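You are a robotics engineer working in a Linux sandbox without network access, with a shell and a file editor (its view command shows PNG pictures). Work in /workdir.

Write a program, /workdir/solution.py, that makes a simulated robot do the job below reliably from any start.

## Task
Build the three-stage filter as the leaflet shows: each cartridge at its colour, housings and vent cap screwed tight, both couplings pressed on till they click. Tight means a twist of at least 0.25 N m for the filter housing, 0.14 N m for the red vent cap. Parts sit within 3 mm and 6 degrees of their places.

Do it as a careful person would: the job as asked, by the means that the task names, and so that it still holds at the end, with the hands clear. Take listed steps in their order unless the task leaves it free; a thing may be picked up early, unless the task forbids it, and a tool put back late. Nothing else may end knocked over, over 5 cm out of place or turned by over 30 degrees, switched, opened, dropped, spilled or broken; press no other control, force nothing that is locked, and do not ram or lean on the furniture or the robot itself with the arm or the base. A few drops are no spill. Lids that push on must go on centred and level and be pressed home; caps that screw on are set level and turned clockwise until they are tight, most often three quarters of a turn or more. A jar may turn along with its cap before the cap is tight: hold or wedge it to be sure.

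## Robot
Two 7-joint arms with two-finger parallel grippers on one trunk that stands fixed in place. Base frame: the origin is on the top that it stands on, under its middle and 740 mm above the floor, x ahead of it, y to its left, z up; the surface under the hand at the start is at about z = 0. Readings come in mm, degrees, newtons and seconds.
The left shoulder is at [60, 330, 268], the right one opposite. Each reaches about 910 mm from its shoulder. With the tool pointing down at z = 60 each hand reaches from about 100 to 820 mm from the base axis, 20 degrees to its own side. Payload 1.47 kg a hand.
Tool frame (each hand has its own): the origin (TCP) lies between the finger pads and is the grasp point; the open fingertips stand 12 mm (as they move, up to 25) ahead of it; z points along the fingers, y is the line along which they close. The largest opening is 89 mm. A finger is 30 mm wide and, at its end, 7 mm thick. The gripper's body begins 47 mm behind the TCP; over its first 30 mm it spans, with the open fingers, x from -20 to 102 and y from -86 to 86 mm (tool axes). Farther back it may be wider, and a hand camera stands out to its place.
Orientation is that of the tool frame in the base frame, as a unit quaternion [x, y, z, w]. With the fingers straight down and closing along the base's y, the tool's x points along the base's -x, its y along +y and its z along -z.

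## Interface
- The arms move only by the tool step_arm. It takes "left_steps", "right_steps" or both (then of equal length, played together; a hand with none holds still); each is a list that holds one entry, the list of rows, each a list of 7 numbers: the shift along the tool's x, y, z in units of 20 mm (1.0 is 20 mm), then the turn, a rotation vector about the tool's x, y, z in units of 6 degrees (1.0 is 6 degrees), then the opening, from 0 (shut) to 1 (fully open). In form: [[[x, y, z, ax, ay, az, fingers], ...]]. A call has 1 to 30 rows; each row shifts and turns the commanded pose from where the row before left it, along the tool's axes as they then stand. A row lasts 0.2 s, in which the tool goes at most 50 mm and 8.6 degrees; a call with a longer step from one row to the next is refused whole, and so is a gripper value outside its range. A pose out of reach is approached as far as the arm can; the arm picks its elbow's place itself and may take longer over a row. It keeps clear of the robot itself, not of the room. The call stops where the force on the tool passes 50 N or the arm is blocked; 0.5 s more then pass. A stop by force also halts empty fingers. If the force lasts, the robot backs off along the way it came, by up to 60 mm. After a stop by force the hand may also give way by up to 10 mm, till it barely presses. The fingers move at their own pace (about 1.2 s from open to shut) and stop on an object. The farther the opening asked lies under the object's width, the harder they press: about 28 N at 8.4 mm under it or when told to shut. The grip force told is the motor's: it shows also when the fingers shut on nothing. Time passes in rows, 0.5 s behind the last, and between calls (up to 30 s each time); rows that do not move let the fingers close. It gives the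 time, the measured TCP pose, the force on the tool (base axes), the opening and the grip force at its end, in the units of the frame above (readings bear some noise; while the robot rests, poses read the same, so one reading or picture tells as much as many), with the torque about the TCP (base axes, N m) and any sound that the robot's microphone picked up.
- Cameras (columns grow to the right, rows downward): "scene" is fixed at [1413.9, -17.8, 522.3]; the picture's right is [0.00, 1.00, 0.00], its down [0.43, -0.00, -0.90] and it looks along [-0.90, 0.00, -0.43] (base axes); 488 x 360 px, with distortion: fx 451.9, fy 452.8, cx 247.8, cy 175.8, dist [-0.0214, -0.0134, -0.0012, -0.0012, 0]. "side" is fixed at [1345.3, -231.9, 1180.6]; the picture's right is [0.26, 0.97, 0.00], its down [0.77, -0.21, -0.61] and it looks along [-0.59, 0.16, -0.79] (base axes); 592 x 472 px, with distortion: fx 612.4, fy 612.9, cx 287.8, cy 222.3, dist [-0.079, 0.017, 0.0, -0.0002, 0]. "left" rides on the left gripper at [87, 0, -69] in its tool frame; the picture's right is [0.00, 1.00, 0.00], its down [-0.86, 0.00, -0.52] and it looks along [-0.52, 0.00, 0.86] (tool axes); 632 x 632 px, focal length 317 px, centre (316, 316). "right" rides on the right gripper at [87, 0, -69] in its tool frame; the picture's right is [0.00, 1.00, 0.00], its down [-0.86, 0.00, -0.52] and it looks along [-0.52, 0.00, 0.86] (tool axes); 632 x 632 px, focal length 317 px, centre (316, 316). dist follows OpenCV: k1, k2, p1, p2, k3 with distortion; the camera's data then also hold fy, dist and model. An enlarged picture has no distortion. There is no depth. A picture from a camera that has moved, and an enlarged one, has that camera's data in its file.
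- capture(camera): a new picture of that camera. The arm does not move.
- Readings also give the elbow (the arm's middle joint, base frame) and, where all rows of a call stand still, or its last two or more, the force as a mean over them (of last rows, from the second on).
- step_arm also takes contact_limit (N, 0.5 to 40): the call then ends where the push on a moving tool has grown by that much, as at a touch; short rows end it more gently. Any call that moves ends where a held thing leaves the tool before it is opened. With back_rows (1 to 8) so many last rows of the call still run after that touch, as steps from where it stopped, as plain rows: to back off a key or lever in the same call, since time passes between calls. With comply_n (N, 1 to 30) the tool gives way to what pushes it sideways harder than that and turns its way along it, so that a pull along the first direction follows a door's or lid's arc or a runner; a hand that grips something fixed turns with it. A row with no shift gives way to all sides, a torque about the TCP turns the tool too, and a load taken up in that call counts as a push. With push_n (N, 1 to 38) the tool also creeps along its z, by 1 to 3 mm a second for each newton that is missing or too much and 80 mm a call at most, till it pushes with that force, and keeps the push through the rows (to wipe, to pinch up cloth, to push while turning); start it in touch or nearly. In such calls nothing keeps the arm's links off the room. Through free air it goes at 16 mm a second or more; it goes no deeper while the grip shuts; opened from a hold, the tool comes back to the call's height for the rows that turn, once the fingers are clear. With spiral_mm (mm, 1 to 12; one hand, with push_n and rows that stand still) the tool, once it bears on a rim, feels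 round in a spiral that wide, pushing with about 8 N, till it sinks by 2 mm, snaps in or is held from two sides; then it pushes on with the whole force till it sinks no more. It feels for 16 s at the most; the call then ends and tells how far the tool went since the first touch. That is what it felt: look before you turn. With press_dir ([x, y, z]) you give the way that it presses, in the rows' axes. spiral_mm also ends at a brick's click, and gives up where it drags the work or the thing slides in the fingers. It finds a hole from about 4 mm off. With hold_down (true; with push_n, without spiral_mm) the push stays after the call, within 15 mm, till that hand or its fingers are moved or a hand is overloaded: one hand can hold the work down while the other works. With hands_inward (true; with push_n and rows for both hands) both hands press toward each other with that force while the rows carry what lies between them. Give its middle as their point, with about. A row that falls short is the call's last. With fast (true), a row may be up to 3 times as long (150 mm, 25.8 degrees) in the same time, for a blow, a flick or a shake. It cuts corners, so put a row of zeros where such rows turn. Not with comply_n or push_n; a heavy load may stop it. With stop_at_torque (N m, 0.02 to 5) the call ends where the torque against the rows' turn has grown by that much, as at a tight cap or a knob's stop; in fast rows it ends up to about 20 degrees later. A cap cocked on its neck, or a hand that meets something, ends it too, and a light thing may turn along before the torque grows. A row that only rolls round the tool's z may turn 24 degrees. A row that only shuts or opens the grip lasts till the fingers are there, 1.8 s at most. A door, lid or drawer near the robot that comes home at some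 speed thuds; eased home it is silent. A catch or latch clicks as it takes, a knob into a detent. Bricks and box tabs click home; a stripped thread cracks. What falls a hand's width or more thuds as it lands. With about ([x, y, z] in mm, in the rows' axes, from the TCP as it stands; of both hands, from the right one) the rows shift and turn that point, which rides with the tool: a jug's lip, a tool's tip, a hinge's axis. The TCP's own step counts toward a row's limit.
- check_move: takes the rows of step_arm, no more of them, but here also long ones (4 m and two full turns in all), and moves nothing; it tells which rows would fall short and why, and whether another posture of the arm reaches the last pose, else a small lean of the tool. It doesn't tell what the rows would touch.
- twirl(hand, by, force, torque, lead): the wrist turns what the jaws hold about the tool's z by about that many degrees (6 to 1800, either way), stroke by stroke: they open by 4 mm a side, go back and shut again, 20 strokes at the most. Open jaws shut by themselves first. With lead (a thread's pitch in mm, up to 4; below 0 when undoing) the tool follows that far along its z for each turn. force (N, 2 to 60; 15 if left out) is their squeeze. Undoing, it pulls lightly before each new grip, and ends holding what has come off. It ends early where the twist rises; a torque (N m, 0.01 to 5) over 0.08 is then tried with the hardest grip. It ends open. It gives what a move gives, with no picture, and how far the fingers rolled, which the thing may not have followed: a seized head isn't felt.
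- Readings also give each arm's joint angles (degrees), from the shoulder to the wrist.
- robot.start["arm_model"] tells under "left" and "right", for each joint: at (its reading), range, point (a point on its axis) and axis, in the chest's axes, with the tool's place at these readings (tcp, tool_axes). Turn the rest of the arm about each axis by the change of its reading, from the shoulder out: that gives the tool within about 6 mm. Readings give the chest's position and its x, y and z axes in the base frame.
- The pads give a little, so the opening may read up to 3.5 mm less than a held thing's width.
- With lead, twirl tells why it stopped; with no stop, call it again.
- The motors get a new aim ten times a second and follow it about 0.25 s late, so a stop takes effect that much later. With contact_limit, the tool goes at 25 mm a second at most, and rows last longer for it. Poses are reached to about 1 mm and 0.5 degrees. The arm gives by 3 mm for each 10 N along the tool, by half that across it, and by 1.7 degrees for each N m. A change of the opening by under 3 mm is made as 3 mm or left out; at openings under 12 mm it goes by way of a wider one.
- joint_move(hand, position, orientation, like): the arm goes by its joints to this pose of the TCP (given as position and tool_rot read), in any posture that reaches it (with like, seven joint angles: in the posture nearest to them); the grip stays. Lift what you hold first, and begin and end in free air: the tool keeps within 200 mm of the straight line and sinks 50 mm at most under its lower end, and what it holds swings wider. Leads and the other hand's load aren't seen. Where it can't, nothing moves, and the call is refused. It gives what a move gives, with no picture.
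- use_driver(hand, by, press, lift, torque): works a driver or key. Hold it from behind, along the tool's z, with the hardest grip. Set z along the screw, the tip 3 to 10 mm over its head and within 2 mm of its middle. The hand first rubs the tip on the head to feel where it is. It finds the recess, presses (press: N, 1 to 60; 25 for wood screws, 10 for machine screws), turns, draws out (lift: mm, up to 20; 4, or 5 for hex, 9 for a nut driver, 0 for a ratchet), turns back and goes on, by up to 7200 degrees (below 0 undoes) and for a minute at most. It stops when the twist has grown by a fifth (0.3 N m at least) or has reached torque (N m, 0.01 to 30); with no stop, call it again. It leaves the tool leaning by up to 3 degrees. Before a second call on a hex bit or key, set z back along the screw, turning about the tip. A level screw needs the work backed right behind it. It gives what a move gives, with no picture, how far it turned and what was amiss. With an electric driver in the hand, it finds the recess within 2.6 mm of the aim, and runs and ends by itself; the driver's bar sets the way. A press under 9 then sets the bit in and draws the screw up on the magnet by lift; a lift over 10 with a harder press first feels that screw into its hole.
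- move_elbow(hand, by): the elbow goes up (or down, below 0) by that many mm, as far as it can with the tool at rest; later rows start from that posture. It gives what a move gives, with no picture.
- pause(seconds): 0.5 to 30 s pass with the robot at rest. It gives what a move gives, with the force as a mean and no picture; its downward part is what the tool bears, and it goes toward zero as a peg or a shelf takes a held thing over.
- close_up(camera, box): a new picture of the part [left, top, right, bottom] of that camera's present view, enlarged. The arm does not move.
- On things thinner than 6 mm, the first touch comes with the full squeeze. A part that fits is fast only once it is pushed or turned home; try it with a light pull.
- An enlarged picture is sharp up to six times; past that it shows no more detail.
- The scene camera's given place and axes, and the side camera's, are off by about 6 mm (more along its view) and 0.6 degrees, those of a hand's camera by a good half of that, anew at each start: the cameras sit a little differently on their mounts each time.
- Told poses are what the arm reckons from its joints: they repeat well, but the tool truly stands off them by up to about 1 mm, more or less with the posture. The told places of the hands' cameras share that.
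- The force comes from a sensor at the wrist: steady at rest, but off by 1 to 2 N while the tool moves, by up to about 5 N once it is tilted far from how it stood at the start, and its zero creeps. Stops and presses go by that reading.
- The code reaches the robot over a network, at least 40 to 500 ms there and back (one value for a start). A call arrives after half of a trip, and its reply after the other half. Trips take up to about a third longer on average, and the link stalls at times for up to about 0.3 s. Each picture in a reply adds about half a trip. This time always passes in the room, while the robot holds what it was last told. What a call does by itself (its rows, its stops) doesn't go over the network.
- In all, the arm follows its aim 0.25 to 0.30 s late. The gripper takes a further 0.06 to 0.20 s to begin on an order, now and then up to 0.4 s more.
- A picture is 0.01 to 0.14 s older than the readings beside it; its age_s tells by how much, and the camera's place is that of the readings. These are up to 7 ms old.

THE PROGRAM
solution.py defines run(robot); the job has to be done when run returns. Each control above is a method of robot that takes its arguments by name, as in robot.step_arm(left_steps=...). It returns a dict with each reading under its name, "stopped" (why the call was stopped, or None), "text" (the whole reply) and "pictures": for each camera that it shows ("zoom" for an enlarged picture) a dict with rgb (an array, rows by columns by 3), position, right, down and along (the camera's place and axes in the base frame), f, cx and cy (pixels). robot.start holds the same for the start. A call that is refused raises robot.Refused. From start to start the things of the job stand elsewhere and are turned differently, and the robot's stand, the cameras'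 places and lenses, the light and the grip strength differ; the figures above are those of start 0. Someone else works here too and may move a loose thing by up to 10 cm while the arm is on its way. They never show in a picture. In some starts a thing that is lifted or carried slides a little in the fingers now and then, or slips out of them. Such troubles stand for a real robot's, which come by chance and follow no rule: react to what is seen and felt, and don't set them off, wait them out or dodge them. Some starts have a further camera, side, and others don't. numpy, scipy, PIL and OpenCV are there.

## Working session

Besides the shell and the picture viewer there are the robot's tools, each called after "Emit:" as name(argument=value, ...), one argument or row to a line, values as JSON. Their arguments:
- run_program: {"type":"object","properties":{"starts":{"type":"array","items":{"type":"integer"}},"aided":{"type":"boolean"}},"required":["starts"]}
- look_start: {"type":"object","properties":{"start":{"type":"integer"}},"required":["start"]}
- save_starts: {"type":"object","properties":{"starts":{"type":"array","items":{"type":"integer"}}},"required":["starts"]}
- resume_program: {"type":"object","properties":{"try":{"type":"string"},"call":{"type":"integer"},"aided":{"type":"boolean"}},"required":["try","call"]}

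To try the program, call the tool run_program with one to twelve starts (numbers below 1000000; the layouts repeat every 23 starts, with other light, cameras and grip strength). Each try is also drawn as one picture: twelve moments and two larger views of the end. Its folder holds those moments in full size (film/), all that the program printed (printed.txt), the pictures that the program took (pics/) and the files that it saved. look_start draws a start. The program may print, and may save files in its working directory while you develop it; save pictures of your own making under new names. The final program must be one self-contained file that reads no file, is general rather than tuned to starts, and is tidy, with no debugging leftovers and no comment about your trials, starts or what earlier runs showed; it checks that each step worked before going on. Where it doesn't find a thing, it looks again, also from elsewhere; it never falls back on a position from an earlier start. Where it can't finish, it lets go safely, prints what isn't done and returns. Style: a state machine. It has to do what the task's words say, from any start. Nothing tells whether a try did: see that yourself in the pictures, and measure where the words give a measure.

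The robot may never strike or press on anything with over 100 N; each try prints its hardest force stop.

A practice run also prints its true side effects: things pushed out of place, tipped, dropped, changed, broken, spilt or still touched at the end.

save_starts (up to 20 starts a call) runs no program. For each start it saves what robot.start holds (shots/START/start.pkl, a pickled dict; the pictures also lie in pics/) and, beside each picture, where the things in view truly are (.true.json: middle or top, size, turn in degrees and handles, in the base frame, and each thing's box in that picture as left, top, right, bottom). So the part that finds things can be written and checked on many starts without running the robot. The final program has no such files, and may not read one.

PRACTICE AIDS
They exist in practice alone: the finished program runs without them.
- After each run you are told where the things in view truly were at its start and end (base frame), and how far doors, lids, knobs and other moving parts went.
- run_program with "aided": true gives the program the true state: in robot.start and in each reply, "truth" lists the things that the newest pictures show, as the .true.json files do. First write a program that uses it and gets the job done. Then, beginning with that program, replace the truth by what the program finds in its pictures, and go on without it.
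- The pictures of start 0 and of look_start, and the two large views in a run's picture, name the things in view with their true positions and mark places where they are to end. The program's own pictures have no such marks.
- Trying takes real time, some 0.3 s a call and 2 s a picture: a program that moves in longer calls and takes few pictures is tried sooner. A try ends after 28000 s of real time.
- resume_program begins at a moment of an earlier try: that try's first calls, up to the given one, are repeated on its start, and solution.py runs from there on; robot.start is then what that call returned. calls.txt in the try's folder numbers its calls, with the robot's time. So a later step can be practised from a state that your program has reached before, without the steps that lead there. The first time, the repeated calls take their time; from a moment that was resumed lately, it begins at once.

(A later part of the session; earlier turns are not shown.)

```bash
        return self.place(arm, part, goals, hold, seat.meets - seat.rests + 40)

    def holds(self, kind):
        """Each arm with each way to hold a part, and its cost."""
        return [(rank / 6, arm, hold) for rank, hold in enumerate(kind.holds) for arm in self.arms]

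    def direct(self, part, pose, seat, mountings):
        """The cheapest way to take a part at a pose and mount it in one go."""
        best = None
        for i, (cost, arm, hold) in enumerate(self.holds(part.kind)):
            if best and best.cost < cost + 2:
                break
            if i not in mountings:
                mountings[i] = self.mounting(arm, part, seat, hold)
            pick = mountings[i] and self.pick(arm, part, pose, hold)
            best = cheapest([best, pick and Transfer(cost + pick.cost + mountings[i].cost, hold, pick, None)])
        return best

    def free_spots(self, part):
        """Free places among the things on the table, the handiest first."""
        known = [thing.pose.at[:2] for thing in self.scene.things if thing.pose]
        hull = cv2.convexHull(np.float32(known + [arm.linkage.shoulder[:2] for arm in self.arms]))
        cells = grid(np.arange(0, 800, 20), np.arange(-600, 600, 20), [30.0])
        cells = cells[[cv2.pointPolygonTest(hull, tuple(cell[:2]), True) > -10 for cell in cells]]
        solids = [solid for solid in self.scene.solids(part) if solid is not TABLE] + PEDESTALS
        room = clearance(cells[:, None], np.zeros(1), solids, 130.0)
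        spans = np.array([length(level(cells - arm.linkage.shoulder)) for arm in self.arms])
        costs = np.where(room > part.kind.height / 2 + 20, np.abs(spans - 450).max(0) / 5 - room, np.inf)
        spots = []
        while len(spots) < 5 and costs.min() < np.inf:
            spots.append(level(cells[costs.argmin()]))
            costs[length(cells - cells[costs.argmin()]) < 90] = np.inf
        return spots

    def stops(self, arm, part, spot, hold):
        """Poses in which an arm can put a part down at a spot: standing, or lying this way or that."""
        kind = part.kind
        choices = [spins(Pose(spot + UP * kind.height / 2, np.eye(3)))]
        choices += [spins(Pose(spot + UP * kind.radius, frame(heading(yaw))))[:3] for yaw in range(0, 360, 45)]
        reaches = [self.place(arm, part, goals, hold, HOVER) for goals in choices]
        reaches = sorted(filter(None, reaches), key=lambda reach: reach.cost)
        return [reach.poses[-1].then(hold.tool.inverse()) for reach in reaches]

    def staged(self, part, seat, mountings):
        """A way to take a part to a free spot, from where it can be mounted."""
        picks = [(cost, hold, self.pick(arm, part, part.pose, hold)) for cost, arm, hold in self.holds(part.kind)]
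        picks = sorted([entry for entry in picks if entry[2]], key=lambda entry: entry[0] / 3 + entry[2].cost)
        for spot, (_, hold, pick) in itertools.product(self.free_spots(part), picks[:4]):
            for pose in self.stops(pick.arm, part, spot, hold)[:4]:
                if self.direct(part, pose, seat, mountings):
                    return Transfer(pick.cost, hold, pick, pose)
        return None

    def next_transfer(self, pairs):
        """The first of the pairs of part and seat that can be done, with its transfer."""
        mountings = {seat: {} for _, seat in pairs}
        for part, seat in pairs:
            transfer = self.direct(part, part.pose, seat, mountings[seat])
            if transfer:
                return part, seat, transfer
        for part, seat in pairs:
            transfer = self.staged(part, seat, mountings[seat])
            if transfer:
                return part, seat, transfer
        return None

    def tip(self, ring):
        """A reach that tips a ring up on its peg, best along the board."""
        along = bearing(self.scene.board.pose.axes[:, 0])
        options = []
        for yaw, side in itertools.product(range(0, 360, 30), (1, -1)):
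            pinch, *rest = tipping(ring.pose.at, heading(along + yaw), side)
            options.append((2.0 if yaw % 180 else 0.0, descent(pinch, HOVER) + rest))
        balls = np.vstack([hand_balls(55), hand_balls(64)])
        return self.either_arm(options, balls, self.scene.solids(ring, self.scene.board), 66)

    def pick_ring(self, ring, floor):
        """A reach that takes a ring by its wall, where that stands highest over a floor."""
        lean = level(ring.pose.axes[:, 2])
        yaws = [bearing(lean)] if length(lean) > 0.1 else YAWS
        options = [(0.0, descent(from_above(ring.pose.at - RING_WALL * heading(yaw), floor, 12, yaw + flip), HOVER))
                   for yaw in yaws for flip in (0, 180)]
        balls = np.vstack([hand_balls(12), hand_balls(24)])
        return self.either_arm(options, balls, self.scene.solids(ring, self.scene.board), 24)

    def mounting_ring(self, arm, ring, seat, hold):
        goals = spins(self.scene.seat_pose(seat, BOSS_TOP + 3))
        options = [(cost, descent(goal.then(hold.tool), HOVER)) for cost, goal in goals]
        balls = hand_balls(16)
        above = balls[:, 2] < -10
        return self.best_reach(arm, options, balls[above], self.scene.solids(ring), 16)

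    def over_seat(self, part, tips, width, opening, sweep=(), yaws=YAWS):
        """A reach with the upright tool over a mounted part, from which the hand can roll through a sweep."""
        spot = self.scene.seat_pose(part.seat, 0).at
        balls = np.vstack([hand_balls(width), hand_balls(opening)])
        for lean, hover in ((0, HOVER), (0, 45), (1.5, 45), (3, 45)):
            reaches = []
            for arm in self.arms:
                tilt = turn(unit(np.cross(spot - arm.linkage.shoulder, UP)), lean)
                options = []
                for yaw in yaws:
                    poses = [from_above(spot, tips, width, yaw - roll).turned(tilt, spot + UP * tips)
                             for roll in (0, *sweep)]
                    options.append((0.0, descent(poses[0], hover) + poses[1:]))
                reaches.append(self.best_reach(arm, options, balls, self.scene.solids(part), opening, arm.joints))
            if any(reaches):
                return cheapest(reaches)
        return None

    def parking(self, arm, busy):
        """A folded posture for an arm that clears the other one's postures; None if it may stay."""
        linkage, balls = self.other(arm).linkage, hand_balls(FULL_OPENING)
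        tool, (links, radii) = linkage.tool(busy), linkage.link_balls(busy)
        points = np.concatenate([tool.at[:, None] + balls[:, :3] @ np.swapaxes(tool.axes, 1, 2), links], 1)
        folded = np.array([[swing, -25, 0, 65, 0, 90, 0] for swing in range(-160, 161, 20)], float)
        postures = np.vstack([arm.joints, folded[arm.gaps(folded, balls, self.scene.solids()) > TRAVEL_GAP]])
        room = np.array([clearance(points, np.r_[balls[:, 3], radii], arm.linkage.solids(joints), 90.0).min()
                         for joints in postures])
        best = (room - length(postures - arm.joints) / 15).argmax()
        return postures[best] if best else None


E
cat > src/h_job.py <<'E'
# ---------------------------------------------------------------- the job

SURVEY = [((300, 190, 590), (90, 170, 0)), ((470, 230, 590), (450, 200, 0)),
          ((640, 230, 540), (800, 180, 0)), ((420, 500, 560), (430, 430, 0))]
UNKNOWN = box(WORLD, [-300, -900, 0], [1200, 900, 290])
FEELERS = [np.zeros(3)] + [r * heading(a) for r, step in ((1.2, 60), (2.4, 45)) for a in range(0, 360, step)]
MOST_SETBACKS = 8


class Job:
    """The state machine. Each state is a method that returns the next one."""

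    def __init__(self, robot):
        readings = dict(robot.start)
        self.arms = [Arm(robot, side, readings) for side in ("left", "right")]
        self.scene = Scene()
        self.planner = Planner(self.scene, self.arms)
        self.views, self.is_calibrated, self.setbacks = [], False, 0
        self.arm = self.part = self.seat = self.transfer = self.in_hand = None

    def run(self):
        state = self.raise_arms
        while state:
            try:
                state = state()
            except Setback as setback:
                print(f"{state.__name__}: {setback}")
                self.setbacks += 1
                state = self.recover

    # ---- shared moves

    def obstacles(self):
        solids = self.scene.solids(self.part if self.in_hand else None)
        return solids if self.scene.leaflet.pose else solids + [UNKNOWN]

    def start(self, reach, what):
        """Takes an arm to the first pose of a reach, with the other arm out of its way."""
        if not reach:
            raise Setback(f"no arm can {what}")
        self.arm = arm = reach.arm
        other = self.planner.other(arm)
        last = arm.linkage.follow(reach.posture, reach.poses[-1])[0]
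        parking = self.planner.parking(other, np.vstack([np.linspace(arm.joints, reach.posture, 6), last]))
        if parking is not None:
            other.travel(parking, self.obstacles() + arm.linkage.solids(arm.joints))
        arm.travel(reach.posture, self.obstacles() + other.linkage.solids(other.joints))
        if not self.in_hand and abs(arm.opening - reach.opening) > 2:
            arm.jaws(reach.opening)
        return arm

    def come_down(self, pose, gap=8.0):
        """Lowers the hand to a pose, feeling for what shouldn't be there."""
        arm = self.arm
        arm.go(Pose(pose.at + UP * (arm.aim.at[2] - pose.at[2]), pose.axes), 10.0)
        arm.go(pose.shifted(UP * gap), 5.0, contact_limit=6)
        arm.settle(pose.shifted(UP * gap))
        arm.go(pose, 2.0, contact_limit=6)

    def take(self, low, high):
        """Shuts the fingers on the part and lifts it."""
        arm, part = self.arm, self.part
        arm.jaws(0)
        if not low < arm.opening < high:
            raise Setback(f"the fingers didn't get the {part.kind.name}")
        self.in_hand, part.seat, part.is_inspected = arm.pose.inverse().then(part.pose), None, False
        balls = part.kind.balls()
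        arm.load = np.c_[self.in_hand.place(balls[:, :3]), balls[:, 3]]
        arm.rise(HOVER, 8.0)

    def measure_in_hand(self, errors):
        """Corrects the held part's pose in the hand; the errors are along and about the tool's axes."""
        arm, part = self.arm, self.part
        view = arm.look(arm.pose.place(self.in_hand.at), part.kind.height + 2 * part.kind.radius + 40)
        part.put(arm.pose.then(self.in_hand))
        to_base = np.kron(np.eye(2), arm.pose.axes.T)
        if not self.scene.measure(part, [view], np.diag(errors) @ to_base, (8, 4, 2, 1.2)):
            raise Setback(f"the {part.kind.name} isn't in the hand as it was taken")
        self.in_hand = arm.pose.inverse().then(part.pose)

    def carrying_to(self, goal):
        """The tool's pose, near its present one, that puts the held part's axis on a goal's."""
        now = self.arm.pose.then(self.in_hand)
        swing = turn_onto(now.axes[:, 2], goal.axes[:, 2])
        return self.arm.pose.turned(swing, now.at).shifted(goal.at - now.at)

    def let_go(self, opening, height):
        arm = self.arm
        self.part.put(arm.pose.then(self.in_hand))
        arm.jaws(opening)
        self.in_hand, arm.load = None, np.zeros((0, 4))
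        arm.rise(height)

    # ---- states that get to know the scene

    def raise_arms(self):
        for arm in self.arms:
            arm.rise(max(330 - arm.pose.at[2], 0))
            out = level(arm.pose.at - arm.linkage.shoulder)
            arm.go(Pose(level(arm.linkage.shoulder) + unit(out) * min(length(out), 450) + UP * 420, arm.pose.axes))
        return self.survey

    def survey(self):
        self.views = []
        for arm in self.arms:
            mirror = np.array([1, np.sign(arm.linkage.shoulder[1]), 1])
            for eye, target in SURVEY:
                options = [(0.0, [viewing(eye * mirror, target * mirror, -90)])]
                reach = self.planner.either_arm(options, hand_balls(FULL_OPENING), self.obstacles(), FULL_OPENING, [arm])
                if reach:
                    self.views.append(self.start(reach, "survey the table").look())
        scene = self.scene
        if not self.is_calibrated:
            scene.find(scene.manifold, self.views)
            if not scene.manifold.pose:
                raise Setback("the manifold isn't to be seen")
            self.fit_manifold([10, 6, 4])
        for thing in scene.things[1:]:
            if not thing.seat:
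                thing.put(None)
                thing.is_inspected = False
        scene.find_missing(self.views)
        if not scene.leaflet.pose:
            raise Setback("the leaflet isn't to be seen")
        return self.look_further if self.is_calibrated else self.calibrate

    def fit_manifold(self, reaches):
        """Corrects the manifold's pose and the cameras' mounts, so that all views agree."""
        manifold = self.scene.manifold
        self.scene.screen(self.views, manifold)
        manifold.put(adjust(MANIFOLD.figures, manifold.pose, self.views, freedom(shift=10, spin=2), reaches,
                            [arm.mount for arm in self.arms]))

    def calibrate(self):
        scene = self.scene
        for arm, spot in itertools.product(self.arms, NIPPLES.values()):
            target, eyes = scene.manifold.pose.place([*spot, 45]), []
            for _ in range(2):
                reach = self.planner.viewpoint(target, 200, scene.manifold, eyes, [arm])
                if reach:
                    self.views.append(self.start(reach, "look at the manifold").look(target, 160))
                    eyes.append(self.views[-1].told.at)
        self.fit_manifold([8, 5, 3, 2, 1.2])
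        self.is_calibrated = True
        for thing in scene.things[1:]:
            if thing.pose and not scene.measure(thing, self.views, freedom(shift=6, spin=3), (8, 4)):
                thing.put(None)
        scene.find_missing(self.views)
        return self.look_further

    def look_further(self):
        """Looks over the table from other places as long as a thing is missing."""
        known = np.array([thing.pose.at for thing in self.scene.things if thing.pose])
        low, high = known.min(0), known.max(0)
        for target in grid(np.linspace(low[0], high[0], 4), np.linspace(low[1], high[1], 3), [20.0]):
            if not self.scene.missing():
                break
            reach = self.planner.viewpoint(target, 380)
            if reach:
                self.views.append(self.start(reach, "look further").look())
                self.scene.find_missing(self.views[-2:])
        if self.scene.missing():
            raise Setback("not found: " + ", ".join(thing.kind.name for thing in self.scene.missing()))
        return self.choose

    def inspect(self):
        """Finds out from close by how the part rests."""
        part, scene, views = self.part, self.scene, []
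        target = part.pose.at
        for _ in range(2):
            reach = self.planner.viewpoint(target, 240, part, [view.told.at for view in views])
            views.append(self.start(reach, f"look at the {part.kind.name}").look(target, 300))
        scene.find(part, views, box(Pose(level(target), np.eye(3)), [-130, -130, 0], [130, 130, 0]))
        if not part.pose or not scene.measure(part, views, freedom(shift=3, spin=5)):
            raise Setback(f"the {part.kind.name} is gone")
        part.is_inspected = True
        return self.choose

    # ---- states that build

    def open_seats(self):
        """The seats of the first step that isn't done."""
        done = [part.seat for part in self.scene.parts if part.is_home]
        steps = ([seat for seat in step if seat not in done] for step in ASSEMBLY)
        return next(filter(None, steps), [])

    def choose(self):
        seats = self.open_seats()
        if not seats:
            return self.finish
        for self.part in self.scene.parts:
            if self.part.seat and not self.part.is_home:
                return self.fasten
        pairs = [(part, seat) for seat in seats for part in self.scene.parts if part.kind is seat.kind and not part.seat]
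        if seats[0].kind is RING:
            self.seat = seats[0]
            return self.tip_ring
        for self.part, _ in pairs:
            if not self.part.is_inspected:
                return self.inspect
        plan = self.planner.next_transfer(pairs)
        if not plan:
            raise Setback(f"there is no way to fetch the {seats[0].kind.name}")
        self.part, self.seat, self.transfer = plan
        return self.fetch

    def fetch(self):
        part, hold, pick = self.part, self.transfer.hold, self.transfer.pick
        arm = self.start(pick, f"take the {part.kind.name}")
        planned = Pose(part.pose.at, pick.poses[-1].axes @ hold.tool.axes.T)
        part.put(planned)
        view = arm.look(planned.at, part.kind.height + 100)
        if not self.scene.measure(part, [view], freedom(shift=3, spin=5)):
            part.is_inspected = False
            return self.choose
        self.come_down(part.pose.then(planned.inverse().then(pick.poses[-1])))
        self.take(hold.width - 5, hold.width + 3)
        return self.set_aside if self.transfer.stop else self.set_on_seat

    def hold_now(self):
        return self.transfer.hold._replace(tool=self.in_hand.inverse())

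    def set_aside(self):
        part, stop = self.part, self.transfer.stop
        reach = self.planner.place(self.arm, part, spins(stop), self.hold_now(), HOVER)
        arm = self.start(reach, f"put the {part.kind.name} down")
        self.measure_in_hand([2, 0.7, 3, 0.5, 4, 0.5])
        tool = self.carrying_to(stop)
        arm.go(tool.shifted(UP * 5), 8.0, contact_limit=5)
        arm.glide(tool.shifted(-1.5 * UP), 0.5, contact_limit=1.5)
        self.let_go(reach.opening + 4, HOVER)
        part.put(stop)
        return self.choose

    def set_on_seat(self):
        part, seat = self.part, self.seat
        reach = self.planner.mounting(self.arm, part, seat, self.hold_now())
        arm = self.start(reach, f"mount the {part.kind.name}")
        self.measure_in_hand([2, 0.7, 3, 0.5, 4, 0.5])
        resting = self.carrying_to(self.scene.seat_pose(seat, seat.rests))
        height = seat.meets - seat.rests
        arm.go(resting.shifted(UP * (height + 20)), 8.0)
        for feeler in FEELERS:
            arm.settle(resting.shifted(feeler + UP * (height + 3)))
            arm.glide(resting.shifted(feeler - 1.5 * UP), 1.2, contact_limit=3)
            height = arm.pose.at[2] - resting.at[2]
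            if height < 2:
                break
            arm.rise(3)
        else:
            raise Setback(f"the {part.kind.name} doesn't go onto its seat")
        self.let_go(reach.opening, seat.meets - seat.rests + 40)
        part.seat = seat
        return self.fasten

    def tip_ring(self):
        rings = [part for part in self.scene.parts if part.kind is RING and not part.seat]
        reaches = [self.planner.tip(ring) for ring in rings]
        reach = cheapest(reaches)
        arm = self.start(reach, "tip a ring up")
        self.part = ring = next(ring for ring, its in zip(rings, reaches) if its is reach)
        planned = ring.pose.at
        if not self.scene.measure(ring, [arm.look(planned, 140)], freedom(shift=3)):
            raise Setback("the ring is gone")
        pinch, rolled, shifted = (pose.shifted(ring.pose.at - planned) for pose in reach.poses[-3:])
        self.come_down(pinch, 12.0)
        arm.jaws(52)
        arm.go(rolled, 2.5)
        arm.go(shifted, 2.0)
        arm.jaws(64)
        arm.rise(HOVER, 8.0)
        toward = unit(level(shifted.at - rolled.at))
        ring.put(Pose(ring.pose.at + 7 * toward + UP, turn(np.cross(UP, toward), RING_LEAN)))
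        return self.fetch_ring

    def fetch_ring(self):
        ring = self.part
        reach = self.planner.pick_ring(ring, PEG_TOP)
        arm = self.start(reach, "take the ring")
        view = arm.look(ring.pose.at, 140)
        if not self.scene.measure(ring, [view], freedom(shift=3, lift=0.7, lean=6), (7, 4, 2, 1.2)):
            raise Setback("the ring is gone")
        if angle(ring.pose.axes[:, 2], UP) < 9:
            raise Setback("the ring doesn't lean on its peg")
        planned = reach.poses[-1]
        toward = planned.axes[:, 1] * np.sign(planned.axes[:, 1] @ ring.pose.axes[:, 2])
        tool = Pose(level(ring.pose.at) - RING_WALL * toward + UP * planned.at[2], planned.axes)
        self.come_down(tool.shifted(3 * UP), 14.0)
        arm.glide(tool.shifted(-UP), 0.25, contact_limit=0.8)
        self.take(4, 16)
        return self.set_ring

    def set_ring(self):
        ring, seat, arm = self.part, self.seat, self.arm
        errors = [2, 1.5, 2, 6, 6, 0.1]
        self.measure_in_hand(errors)
        reach = self.planner.mounting_ring(arm, ring, seat, Hold(self.in_hand.inverse(), 12, 0))
        self.start(reach, "mount the ring")
        self.measure_in_hand(errors)
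        tool = self.carrying_to(self.scene.seat_pose(seat, BOSS_TOP + 2.5))
        arm.go(tool.shifted(UP * 35), 8.0)
        arm.settle(tool.shifted(UP * 30))
        arm.go(tool.shifted(UP * 5), 4.0, contact_limit=3)
        arm.settle(tool.shifted(UP * 4))
        arm.glide(tool.shifted(-3.5 * UP), 0.5, contact_limit=1)
        self.let_go(reach.opening, HOVER)
        ring.seat = seat
        ring.put(self.scene.seat_pose(seat, seat.rests))
        return self.fasten

    def fasten(self):
        kind = self.part.kind
        if kind is RING:
            return self.press_ring
        if kind in (CAP, HOUSING):
            return self.screw_tight
        return self.press_coupling if kind in COUPLINGS.values() else self.check

    def press_ring(self):
        ring, seat = self.part, self.part.seat
        arm = self.arm
        self.scene.measure(ring, [arm.look(ring.pose.at, 140)], freedom(shift=1.5, lift=5, lean=10), (8, 5, 3, 1.5))
        yaws = bearing(ring.pose.axes[:, 2]) + np.array([0, 180, 30, 210, -30, 150])
        reach = self.planner.over_seat(ring, seat.ends + 2.5, 50, 50, yaws=yaws)
        arm = self.start(reach, "press the ring down")
        arm.jaws(47.5)
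        tool = reach.poses[-1]
        self.come_down(tool.shifted(UP * 17), 20.0)
        arm.glide(tool.shifted(-0.5 * UP), 1.0, contact_limit=12)
        arm.rise(HOVER)
        return self.check

    def screw_tight(self):
        part, seat = self.part, self.part.seat
        width = 2 * part.kind.radius
        depth, squeeze, torque, lead = (13, 15, 0.2, 1) if part.kind is CAP else (22, 20, 0.4, 3)
        tips = seat.rests + part.kind.height / 2 - depth
        reach = self.planner.over_seat(part, tips, width, width + 14, [-25, -50, -75, -25, 25, 50, 75])
        arm = self.start(reach, f"screw the {part.kind.name} on")
        self.come_down(reach.poses[-8])
        for _ in range(6):
            reply = arm.call("twirl", hand=arm.side, by=360, force=squeeze, torque=torque, lead=lead)
            if reply["stopped"]:
                break
        arm.aim = arm.pose
        arm.jaws(width + 14)
        arm.rise(HOVER)
        if "rose to the torque" not in (reply["stopped"] or ""):
            raise Setback(f"the {part.kind.name} didn't get tight")
        return self.check

    def press_coupling(self):
        part, seat = self.part, self.part.seat
        bottom = seat.rests - part.kind.height / 2
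        reach = self.planner.over_seat(part, bottom - 5, 25, 38, [30, 60, 90])
        arm = self.start(reach, f"press the {part.kind.name} on")
        first, second = (pose.shifted(UP * 12) for pose in (reach.poses[-4], reach.poses[-1]))
        self.come_down(first)
        arm.has_clicked = False
        arm.jaws(0)
        self.push(first, 8)
        arm.jaws(38)
        sunk = first.at[2] - arm.pose.at[2]
        arm.settle(second.shifted(-sunk * UP))
        arm.jaws(0)
        self.push(second, 35)
        arm.jaws(38)
        arm.rise(HOVER)
        return self.check

    def push(self, pose, force):
        """Pushes straight down from a pose until there is a click, that force, or the end of the way."""
        arm = self.arm
        zero = arm.force[2]
        for _ in range(24):
            if arm.has_clicked or arm.force[2] - zero > force or pose.at[2] - arm.pose.at[2] > 13:
                break
            drift = level(pose.at - arm.pose.at)
            arm.go(arm.aim.shifted(0.7 * drift - 1.5 * UP))
        arm.aim = arm.pose

    def check(self):
        part, seat = self.part, self.part.seat
        home = self.scene.seat_pose(seat, seat.ends)
        part.put(home)
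        reach = self.planner.viewpoint(home.at, 200, part)
        view = self.start(reach, f"look at the {part.kind.name}").look(home.at, part.kind.height + 100)
        if not self.scene.measure(part, [view], freedom(shift=0.5, lift=8, lean=3), (10, 5, 2.5, 1.2)):
            part.seat = None
            raise Setback(f"the {part.kind.name} isn't on its seat")
        if length(part.pose.at - home.at) > 2.5 or angle(part.pose.axes[:, 2], UP) > 5.5:
            raise Setback(f"the {part.kind.name} isn't home")
        part.is_home, self.setbacks = True, 0
        return self.choose

    # ---- states that end the job or go on after a setback

    def recover(self):
        return None

    def finish(self):
        return None


def run(robot):
    Job(robot).run()
E
cat > tmp/z_debug.py <<'E'

# ======== debug
import time,pickle,re
np.set_printoptions(precision=1,suppress=True,linewidth=200)
LOG=open('log.txt','w'); DBG={'truth':None,'n':0,'calls':0,'job':None}
def log(*a): print(*a,file=LOG,flush=True)
class Spy:
    def __init__(s,r): s.r=r; s.start=r.start; s.Refused=r.Refused
    def __getattr__(s,n):
        def f(**k):
            r=getattr(s.r,n)(**k); DBG['calls']+=1
            if r.get('truth'): DBG['truth']=r['truth']
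            h=k.get('hand') or ('left' if 'left_steps' in k else 'right' if 'right_steps' in k else None)
            if n in('step_arm','twirl') or r['stopped']:
                heard=re.findall(r'heard[^\n]*',r['text'])
                log(f"    #{DBG['calls']} {n} {h}",np.array(r[h+'_position']),'F',np.array(r[h+'_contact_force']),'o',r[h+'_opening'],r['stopped'] or '',*heard,*( [re.findall(r'(?:fingers rolled|strokes)[^\n]*',r['text']),'j7',r[h+'_joint angles'][6]] if n=='twirl' else []),'OUT' if 'out of reach' in r['text'] else '')
            return r
        return f
_view=View.__init__
def _init(s,p,m,sc):
    _view(s,p,m,sc); s.rgb=p['rgb']; s.picture=p; s.truth=DBG['truth']
View.__init__=_init
def true_of(t,pose):
    T=[x for x in DBG['truth'] or [] if all(w in x['name'] for w in t.kind.name.split())]
    if not T: return ''
    x=min(T,key=lambda x:length(pose.at-x['centre'])); return f"err {pose.at-x['centre']} ttilt {x['tilt']}"
def draw(v,figs,pose,name):
    im=np.ascontiguousarray(v.rgb[...,::-1])
    for f in figs:
        _,px,n,sc,ex,seen=trace(f,pose.at[None],pose.axes[None],v,16)
        for p in px[0][seen[0]]: cv2.circle(im,tuple((p*16).astype(int)),20,(0,255,255),-1,cv2.LINE_AA,4)
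    cv2.putText(im,name,(5,20),0,.6,(0,255,255),2); cv2.imwrite(f'd_{name}.jpg',im)
_measure=Scene.measure
def _m(s,t,views,errors,*a):
    p0=t.pose; ok=_measure(s,t,views,errors,*a); p=t.pose
    if len(views)<3:
        DBG['n']+=1; name=f"{DBG['n']:03d}_{DBG['state']}"
        log(f"  {name} {t.kind.name} ok={ok} sc={score(t.kind,p,views):.2f} at {p.at} tilt {angle(p.axes[:,2],UP):.1f} moved {p.at-p0.at} {angle(p.axes[:,2],p0.axes[:,2]):.1f}",true_of(t,p))
        draw(views[-1],t.kind.figures,p,name)
        if DBG['truth']: pickle.dump((t.kind.name,tuple(p0),tuple(p),[(v.picture,v.mount.copy(),v.depths,v.truth) for v in views],errors),open(f'm_{name}.pkl','wb'))
    return ok
Scene.measure=_m
def _wrap(n):
    f=getattr(Job,n)
    def g(s):
        DBG['state']=n; t0=time.process_time()
        log(f"{n} call {DBG['calls']} t={s.arms[0].readings['t']:.0f}",s.part.kind.name if s.part and n!='choose' else '')
        if n=='choose':
            pickle.dump(dict(things=[(tuple(t.pose) if t.pose else None,[x for st in ASSEMBLY for x in st].index(t.seat) if t.seat else None,t.is_home,t.is_inspected) for t in s.scene.things],mounts=[a.mount for a in s.arms]),open(f"state_{DBG['calls']}.pkl",'wb'))
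        try: r=f(s)
        except Setback as e: log('SETBACK',e); raise
        if n in('calibrate','survey'):
            log('  manifold',s.scene.manifold.pose.at,round(bearing(s.scene.manifold.pose.axes[:,0]),2),[np.round(a.mount,2).tolist() for a in s.arms],'missing',[t.kind.name for t in s.scene.missing()])
            if n=='calibrate': pickle.dump([(v.picture,[a.mount is v.mount for a in s.arms].index(True),v.depths) for v in s.views],open('calib.pkl','wb'))
        if n=='choose' and r==s.fetch: log('  plan',s.part.kind.name,s.transfer.pick.arm.side,'slant',round(angle(s.transfer.hold.tool.axes[:,2],-UP)),'stop',s.transfer.stop and s.transfer.stop.at,f'{time.process_time()-t0:.0f}s')
        return r
    g.__name__=n; setattr(Job,n,g)
for n in 'raise_arms survey calibrate look_further inspect choose fetch set_aside set_on_seat tip_ring fetch_ring set_ring press_ring screw_tight press_coupling check recover finish'.split(): _wrap(n)
def run(robot):
    j=Job(Spy(robot)); DBG['job']=j
    if RESUME:
        S=pickle.loads(bytes.fromhex(RESUME)); seats=[x for st in ASSEMBLY for x in st]
        for t,(p,k,h,i) in zip(j.scene.things,S['things']): t.put(p and Pose(*p)); t.seat=None if k is None else seats[k]; t.is_home=h; t.is_inspected=i
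        for a,m in zip(j.arms,S['mounts']): a.mount[:]=m; a.asked=a.opening
        j.is_calibrated=True; j.raise_arms=j.choose; j.arm=j.arms[0]
    j.run(); log('END',DBG['calls'])
RESUME=None
E
tmp/build.sh tmp/z_debug.py; wc -l solution.py
```

```text
1763 solution.py
```

Emit:
run_program(
  starts=[23],
  aided=true,
)

```text
start 23: the program crashed; ended at 6 s after 4 calls; force stops 0; side effects: none; picture: runs/031_start23/film.png
truly, at the start (base frame, mm): red seal ring middle [430.0, -57.0, 21.0], turned -6.0 degrees; white sediment cartridge middle [168.0, -73.0, 42.0], turned 154.0 degrees; red seal ring middle [515.0, -66.0, 21.0], turned -6.0 degrees; black carbon cartridge middle [345.0, -19.0, 42.0], turned 165.0 degrees; red seal ring middle [599.0, -75.0, 21.0], turned -6.0 degrees; orange ceramic cartridge middle [247.0, -98.0, 42.0], turned -162.0 degrees; filter housing middle [857.0, 59.0, 29.0], turned -76.0 degrees; filter housing middle [871.0, -83.0, 29.0], turned -77.0 degrees; filter housing middle [745.0, -193.0, 29.0], turned 42.0 degrees; blue hose coupling middle [197.0, 36.0, 13.0], turned 46.0 degrees; green hose coupling middle [188.0, 241.0, 13.0], turned -109.0 degrees; red vent cap middle [600.0, -209.0, 10.0], turned -119.0 degrees; filter leaflet middle [615.0, 300.0, 133.0], turned 12.0 degrees; seal board middle [515.0, -66.0, 11.0], turned -6.0 degrees
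truly, at the end (base frame, mm): red seal ring middle [430.0, -57.0, 21.0], turned -6.0 degrees; white sediment cartridge middle [168.0, -73.0, 42.0], turned 154.0 degrees; red seal ring middle [515.0, -66.0, 21.0], turned -6.0 degrees; black carbon cartridge middle [345.0, -19.0, 42.0], turned 165.0 degrees; red seal ring middle [599.0, -75.0, 21.0], turned -6.0 degrees; orange ceramic cartridge middle [247.0, -98.0, 42.0], turned -162.0 degrees; filter housing middle [857.0, 59.0, 29.0], turned -76.0 degrees; filter housing middle [871.0, -83.0, 29.0], turned -77.0 degrees; filter housing middle [745.0, -193.0, 29.0], turned 42.0 degrees; blue hose coupling middle [197.0, 36.0, 13.0], turned 46.0 degrees; green hose coupling middle [188.0, 241.0, 13.0], turned -109.0 degrees; red vent cap middle [600.0, -209.0, 10.0], turned -119.0 degrees; filter leaflet middle [615.0, 300.0, 133.0], turned 12.0 degrees
Traceback (most recent call last):
  File "solution.py", line 1762, in run
    j.run(); log('END',DBG['calls'])
    ~~~~~^^
  File "solution.py", line 1315, in run
    state = state()
  File "solution.py", line 1746, in g
    try: r=f(s)
           ~^^^
  File "solution.py", line 1404, in survey
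    scene.find(scene.manifold, self.views)
    ~~~~~~~~~~^^^^^^^^^^^^^^^^^^^^^^^^^^^^
  File "solution.py", line 1013, in find
    for value, pose in search(kind, stances, views, area, tries=tries):
                       ~~~~~~^^^^^^^^^^^^^^^^^^^^^^^^^^^^^^^^^^^^^^^^^
  File "solution.py", line 920, in search
    plan = (total / seen).reshape(len(xs), len(ys))
           ^^^^^^^^^^^^^^^^^^^^^^
AttributeError: 'float' object has no attribute 'reshape'
```

```bash
cd /workdir && wc -l src/*.py tmp/z_debug.py && cat src/a_geometry.py src/b_robot.py
```

```text
  188 src/a_geometry.py
  169 src/b_robot.py
  192 src/c_arm.py
  240 src/d_vision.py
  165 src/e_things.py
   94 src/f_scene.py
  242 src/g_plan.py
  406 src/h_job.py
   67 tmp/z_debug.py
 1763 total
"""Builds the three-stage filter.

The program is a state machine (class Job, at the end). It rests on a model of the
table top that is found and kept up to date with the hand cameras, and on a planner
that chooses hand, grasp and path within that model. Units are mm, degrees and N.
"""
import itertools
from collections import namedtuple

import cv2
import numpy as np
from scipy.ndimage import gaussian_filter1d
from scipy.optimize import least_squares
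from scipy.spatial.transform import Rotation


class Setback(Exception):
    """A step didn't work; the job looks again and repeats it."""


# ---------------------------------------------------------------- geometry

UP = np.array([0.0, 0.0, 1.0])


def length(v):
    return np.sqrt(np.einsum("...i,...i", v, v))


def unit(v):
    return v / np.maximum(length(v), 1e-9)[..., None]


def angle(a, b):
    return np.degrees(np.arccos(np.clip((unit(a) * unit(b)).sum(-1), -1, 1)))


def heading(degrees):
    """The level unit vector with that bearing."""
    a = np.radians(degrees)
    return np.stack([np.cos(a), np.sin(a), 0 * a], -1)


def bearing(v):
    return np.degrees(np.arctan2(v[..., 1], v[..., 0]))


def level(v):
    return v * [1, 1, 0]


def turn(axis, degrees=1.0):
    """The rotation by that many degrees times the length of the axis."""
    return Rotation.from_rotvec(np.radians(degrees) * np.asarray(axis, float)).as_matrix()


def turn_onto(a, b):
    """The shortest rotation that takes direction a to direction b."""
    return turn(unit(np.cross(a, b)), angle(a, b))


def turn_vector(matrix):
    return np.degrees(Rotation.from_matrix(matrix).as_rotvec())


def frame(z, y=None):
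    """Axes, as columns, with this z and with y as near to the given one as can be."""
    z = unit(np.asarray(z, float))
    if y is None:
        y = [0, 1, 0] if abs(z[2]) > 0.7 else np.cross(UP, z)
    x = unit(np.cross(y, z))
    return np.stack([x, np.cross(z, x), z], -1)


def grid(*ranges):
    """All combinations of the values, one to a row."""
    return np.stack(np.meshgrid(*ranges, indexing="ij"), -1).reshape(-1, len(ranges))


class Pose(namedtuple("Pose", "at axes")):
    """A position with axes (the columns of a matrix)."""

    def place(self, points):
        return self.at + np.asarray(points) @ self.axes.T

    def local(self, points):
        return (points - self.at) @ self.axes

    def then(self, inner):
        return Pose(self.place(inner.at), self.axes @ inner.axes)

    def inverse(self):
        return Pose(-self.at @ self.axes, self.axes.T)

    def shifted(self, by):
        return Pose(self.at + by, self.axes)

    def backed(self, distance):
        return self.shifted(-distance * self.axes[:, 2])

    def turned(self, matrix, about):
        return Pose(about + matrix @ (self.at - about), matrix @ self.axes)

    def toward(self, goal, share):
        swing = turn_vector(goal.axes @ self.axes.T)
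        return Pose(self.at + share * (goal.at - self.at), turn(swing, share) @ self.axes)


class Solid:
    """A box or a cylinder (along its z), swollen by a skin."""

    def __init__(self, pose, half, is_round=False, skin=0.0):
        self.pose, self.half, self.is_round, self.skin = pose, np.asarray(half), is_round, skin
        self.top = pose.at[2] + np.abs(pose.axes[2]) @ (self.half[[0, 0, 1]] if is_round else self.half) + skin

    def distance(self, points):
        local = np.abs(self.pose.local(points))
        x, y, z = local[..., 0], local[..., 1], local[..., 2]
        if self.is_round:
            x, z = np.hypot(x, y) - self.half[0], z - self.half[1]
            y = np.minimum(x, 0)
        else:
            x, y, z = x - self.half[0], y - self.half[1], z - self.half[2]
        deepest = np.maximum(np.maximum(x, y), z)
        outside = np.sqrt(np.maximum(x, 0) ** 2 + np.maximum(y, 0) ** 2 + np.maximum(z, 0) ** 2)
        return np.where(deepest > 0, outside, deepest) - self.skin

    def moved(self, pose, skin=0.0):
        return Solid(pose.then(self.pose), self.half, self.is_round, self.skin + skin)

    def ray_lengths(self, origin, rays):
        """How many times its own length each ray runs until it meets the solid."""
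        half = self.half + self.skin
        start, along = self.pose.local(origin), rays @ self.pose.axes + 1e-9
        flats = slice(2, 3) if self.is_round else slice(3)
        one, other = ((k * half[-1 if self.is_round else flats] - start[flats]) / along[..., flats] for k in (-1, 1))
        enter, leave = np.minimum(one, other).max(-1), np.maximum(one, other).min(-1)
        if self.is_round:
            square = (along[..., :2] ** 2).sum(-1)
            nearest = -along[..., :2] @ start[:2] / square
            chord = np.sqrt(np.maximum(nearest**2 - (start[:2] @ start[:2] - half[0] ** 2) / square, 0))
            enter, leave = np.maximum(enter, nearest - chord), np.minimum(leave, nearest + chord)
        return np.where((enter < leave) & (enter > 0), enter, np.inf)


class Outside:
    """All that lies farther than a margin from a solid."""

    top = np.inf

    def __init__(self, solid, margin):
        self.solid, self.margin = solid, margin

    def distance(self, points):
        return self.margin - self.solid.distance(points)


def box(pose, low, high):
    low, high = np.array(low, float), np.array(high, float)
    return Solid(Pose(pose.place((low + high) / 2), pose.axes), (high - low) / 2)


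def cylinder(start, end, radius, skin=0.0):
    start, end = np.array(start, float), np.array(end, float)
    pose = Pose((start + end) / 2, frame(end - start))
    return Solid(pose, [radius, length(end - start) / 2], True, skin)


def capsule(start, end, radius):
    return cylinder(start, end, 0.0, radius)


def ray_lengths(origin, rays, solids):
    return np.min([solid.ray_lengths(origin, rays) for solid in solids], 0)


def clearance(points, radii, solids, enough=60.0):
    """For each set of balls (points: sets by balls by 3), its least gap to the solids, up to enough."""
    middle = points.mean(1)
    spread = (length(points - middle[:, None]) + radii).max(1)
    gap = np.full(len(points), enough)
    for solid in solids:
        near = solid.distance(middle) - spread < gap
        if near.any():
            gap[near] = np.minimum(gap[near], (solid.distance(points[near]) - radii).min(1))
    return gap


# ---------------------------------------------------------------- the robot's build

UPPER_ARM = np.array([52.5, 0.0, 293.0])
FOREARM = np.array([-77.5, 0.0, 342.5])
WRIST_TO_TCP = np.array([-76.0, 0.0, 246.8])
TOOL_FLIP = np.diag([-1.0, -1.0, 1.0])
JOINT_LOW = np.array([-172, -113, -172, 3, -172, -85, -172.0])
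JOINT_HIGH = np.array([172, 115, 172, 176, 172, 150, 172.0])
JOINT_WEIGHT = np.array([1.0, 1.0, 0.8, 0.8, 0.6, 0.6, 0.4])
FULL_OPENING = 89.0
LEAST_GAP, TRAVEL_GAP, ROOM = 1.5, 25.0, 30.0

WORLD = Pose(np.zeros(3), np.eye(3))
TABLE = box(WORLD, [-3000, -3000, -500], [3000, 3000, 0])
MAST = [
    cylinder([0, 0, 0], [0, 0, 45], 47),
    cylinder([0, 0, 45], [0, 0, 100], 40),
    box(WORLD, [-80, -27, 85], [75, 27, 107]),
    cylinder([-77, 0, 85], [-77, 0, 124], 33),
    capsule([-3, 0, 100], [-186, 0, 800], 20),
    capsule([-170, 0, 850], [-170, 0, 1100], 100),
]
PEDESTALS = [
    solid
    for y in (-330, 330)
    for solid in (cylinder([60, y, 0], [60, y, 14], 66), cylinder([60, y, 0], [60, y, 200], 50),
                  capsule([60, y, 220], [60, y, 275], 57), box(WORLD, [-55, y - 35, 0], [60, y + 35, 90]))
]


def about_z(a):
    c, s, o = np.cos(a), np.sin(a), np.zeros_like(a)
    return np.stack([c, -s, o, s, c, o, o, o, o + 1], -1).reshape(a.shape + (3, 3))


def about_y(a):
    c, s, o = np.cos(a), np.sin(a), np.zeros_like(a)
    return np.stack([c, o, s, o, o + 1, o, -s, o, c], -1).reshape(a.shape + (3, 3))


def fingertip(opening):
    """How far the fingertips stand ahead of the TCP."""
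    return np.sqrt(55.0**2 - (opening / 2 - 8.9) ** 2) - 30.0


def hand_balls(opening):
    """The hand as balls in the tool frame, one to a row: x, y, z, radius."""
    y, tip = opening / 2, fingertip(opening)
    across = np.linspace(-15.5, 15.5, 5)
    pivot = np.array([0, y + 11, tip - 45, 9])
    corner = np.array([0, np.interp(opening, [0, 25, 57, 89], [47, 57, 70, 80]),
                       np.interp(opening, [0, 25, 57, 89], [-46, -49, -57, -71]), 10])
    side = np.vstack([
        grid(across, [y, y + 7], tip - np.array([0, 7, 15, 26, 38]), [0]),
        grid([-7.8, 0, 7.8], [y + 16], tip - np.array([7, 14, 23, 33]), [0]),
        np.linspace(pivot, corner, 5),
        np.linspace(corner, [0, 50, -85, 12], 4)[1:],
        np.linspace([0, y + 3, tip - 50, 14], [0, 22, -70, 15], 3),
        grid([-12, 12], [13, 38], [-62], [15]),
        grid([0], [22], [-85, -108, -130], [35]),
    ])
    middle = np.array([
        [92, 0, -83, 22], [70, 0, -95, 14], [50, 0, -108, 16], [-42, 0, -100, 25],
        [0, 0, -165, 45], [0, 0, -205, 45], [0, 0, -250, 48],
    ])
    return np.vstack([side, side * [1, -1, 1, 1], middle])


class Linkage:
    """Kinematics of one arm. Joint angles come in rows, so that many are handled at once."""

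    def __init__(self, side):
        flip = -1 if side == "left" else 1
        self.shoulder = np.array([60.0, -330.0 * flip, 268.0])
        self.sign = np.array([flip, 1, flip, 1, flip, 1, flip])

    def chain(self, joints):
        """The axes after each joint, and the places of elbow, wrist and TCP."""
        angles = np.radians(joints * self.sign)
        axes = [about_z(angles[..., 0])]
        for i in range(1, 7):
            axes.append(axes[-1] @ (about_y if i % 2 else about_z)(angles[..., i]))
        elbow = self.shoulder + axes[2] @ UPPER_ARM
        wrist = elbow + axes[3] @ FOREARM
        return axes, elbow, wrist, wrist + axes[5] @ WRIST_TO_TCP

    def tool(self, joints):
        axes, _, _, tcp = self.chain(joints)
        return Pose(tcp, axes[6] @ TOOL_FLIP)

    def jacobian(self, joints):
        """The TCP's speed (in units of 300 mm) and turn rate for each joint's rate."""
        axes, elbow, wrist, tcp = self.chain(joints)
        pivots = [self.shoulder] * 3 + [elbow, wrist, wrist, tcp]
        columns = []
        for i, pivot in enumerate(pivots):
            axis = axes[i][..., 1 if i % 2 else 2] * self.sign[i]
            columns.append(np.concatenate([np.cross(axis, tcp - pivot) / 300, axis], -1))
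        return np.stack(columns, -1)

    def follow(self, joints, goal):
        """The postures that a short straight move leads to, and which of them arrive."""
        for _ in range(6):
            now = self.tool(joints)
            swing = np.radians(turn_vector(goal.axes @ np.swapaxes(now.axes, -1, -2)))
            error = np.concatenate([(goal.at - now.at) / 300, swing], -1)
            if length(error).max() < 0.001:
                break
            jacobian = self.jacobian(joints)
            back = np.swapaxes(jacobian, -1, -2)
            step = back @ np.linalg.solve(jacobian @ back + 1e-4 * np.eye(6), error[..., None])
            joints = joints + np.clip(np.degrees(step[..., 0]), -20, 20)
        return joints, (length(error) < 0.001) & self.allowed(joints)

    @staticmethod
    def allowed(joints):
        return ((joints > JOINT_LOW) & (joints < JOINT_HIGH)).all(-1)

    def postures(self, goal):
        """Postures that reach a pose: those for each whole degree of the last joint."""
        a7 = np.radians(np.arange(JOINT_LOW[6], JOINT_HIGH[6]))
        hand = goal.axes @ TOOL_FLIP @ about_z(-a7)
        reach = np.einsum("nji,nj->ni", hand, goal.at - hand @ WRIST_TO_TCP - self.shoulder)
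        upper, fore = length(UPPER_ARM), length(FOREARM)
        bend = (length(reach) ** 2 - upper**2 - fore**2) / (2 * upper * fore)
        a4 = (np.arccos(np.clip(bend, -1, 1)) + np.arctan2(UPPER_ARM[0], UPPER_ARM[2])
              - np.arctan2(FOREARM[0], FOREARM[2]))
        arm = about_y(-a4) @ UPPER_ARM + FOREARM
        sine = -reach[:, 1] / arm[:, 0]
        good = (np.abs(bend) < 0.998) & (np.abs(sine) < 1)
        a7, hand, reach, a4, arm, sine = (v[good] for v in (a7, hand, reach, a4, arm, sine))
        found = []
        for a5 in (np.arcsin(sine), np.pi - np.arcsin(sine)):
            a6 = np.arctan2(arm[:, 0] * np.cos(a5), arm[:, 2]) - np.arctan2(reach[:, 0], reach[:, 2])
            m = hand @ about_y(-a6) @ about_z(-a5) @ about_y(-a4)
            for k in (1, -1):
                found.append(np.stack([
                    np.arctan2(k * m[:, 1, 2], k * m[:, 0, 2]), k * np.arccos(np.clip(m[:, 2, 2], -1, 1)),
                    np.arctan2(k * m[:, 2, 1], -k * m[:, 2, 0]), a4, a5, a6, a7], 1))
        middle = (JOINT_LOW + JOINT_HIGH) / 2
        joints = (np.degrees(np.vstack(found)) * self.sign - middle + 180) % 360 - 180 + middle
        return joints[self.allowed(joints)]

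    def strain(self, joints):
        """How awkward postures are: elbow low, arm twisted, joints near their ends."""
        elbow = self.chain(joints)[1]
        room = np.minimum(joints - JOINT_LOW, JOINT_HIGH - joints)
        twist = np.abs(joints[..., 2]) + np.abs(joints[..., 4]) + np.maximum(np.abs(joints[..., 0]) - 90, 0)
        return (570 - elbow[..., 2]) / 200 + twist / 120 + (np.maximum(22 - room, 0) ** 2).sum(-1) / 300

    def link_balls(self, joints):
        """Upper arm, forearm and wrist as balls: their middles for each posture, and their radii."""
        axes, elbow, wrist, _ = self.chain(joints)
        side = 72.0 * self.sign[0]
        middles = [self.shoulder + axes[1] @ spot
                   for spot in ([0, side, 0], [0, side, 55], [0, side, 105], [0, 0, 135], [0, 0, 200])]
        middles.append(elbow)
        middles += [wrist - axes[3] @ [0, 0, back] for back in (300.0, 240.0, 180.0, 120.0, 60.0, 0.0)]
        middles.append(wrist + axes[5] @ [-40.0, 0, 0])
        return np.stack(middles, -2), np.array([58, 58, 58, 64, 70, 95, 70, 55, 52, 58, 70, 70, 55.0])

    def solids(self, joints):
        """The arm as an obstacle for the other one."""
        tool = self.tool(joints)
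        links = [Solid(Pose(middle, np.eye(3)), np.zeros(3), skin=radius + 4)
                 for middle, radius in zip(*self.link_balls(joints))]
        return links + [capsule(tool.place([0, 0, -60]), tool.place([0, 0, -200]), 115)]
```

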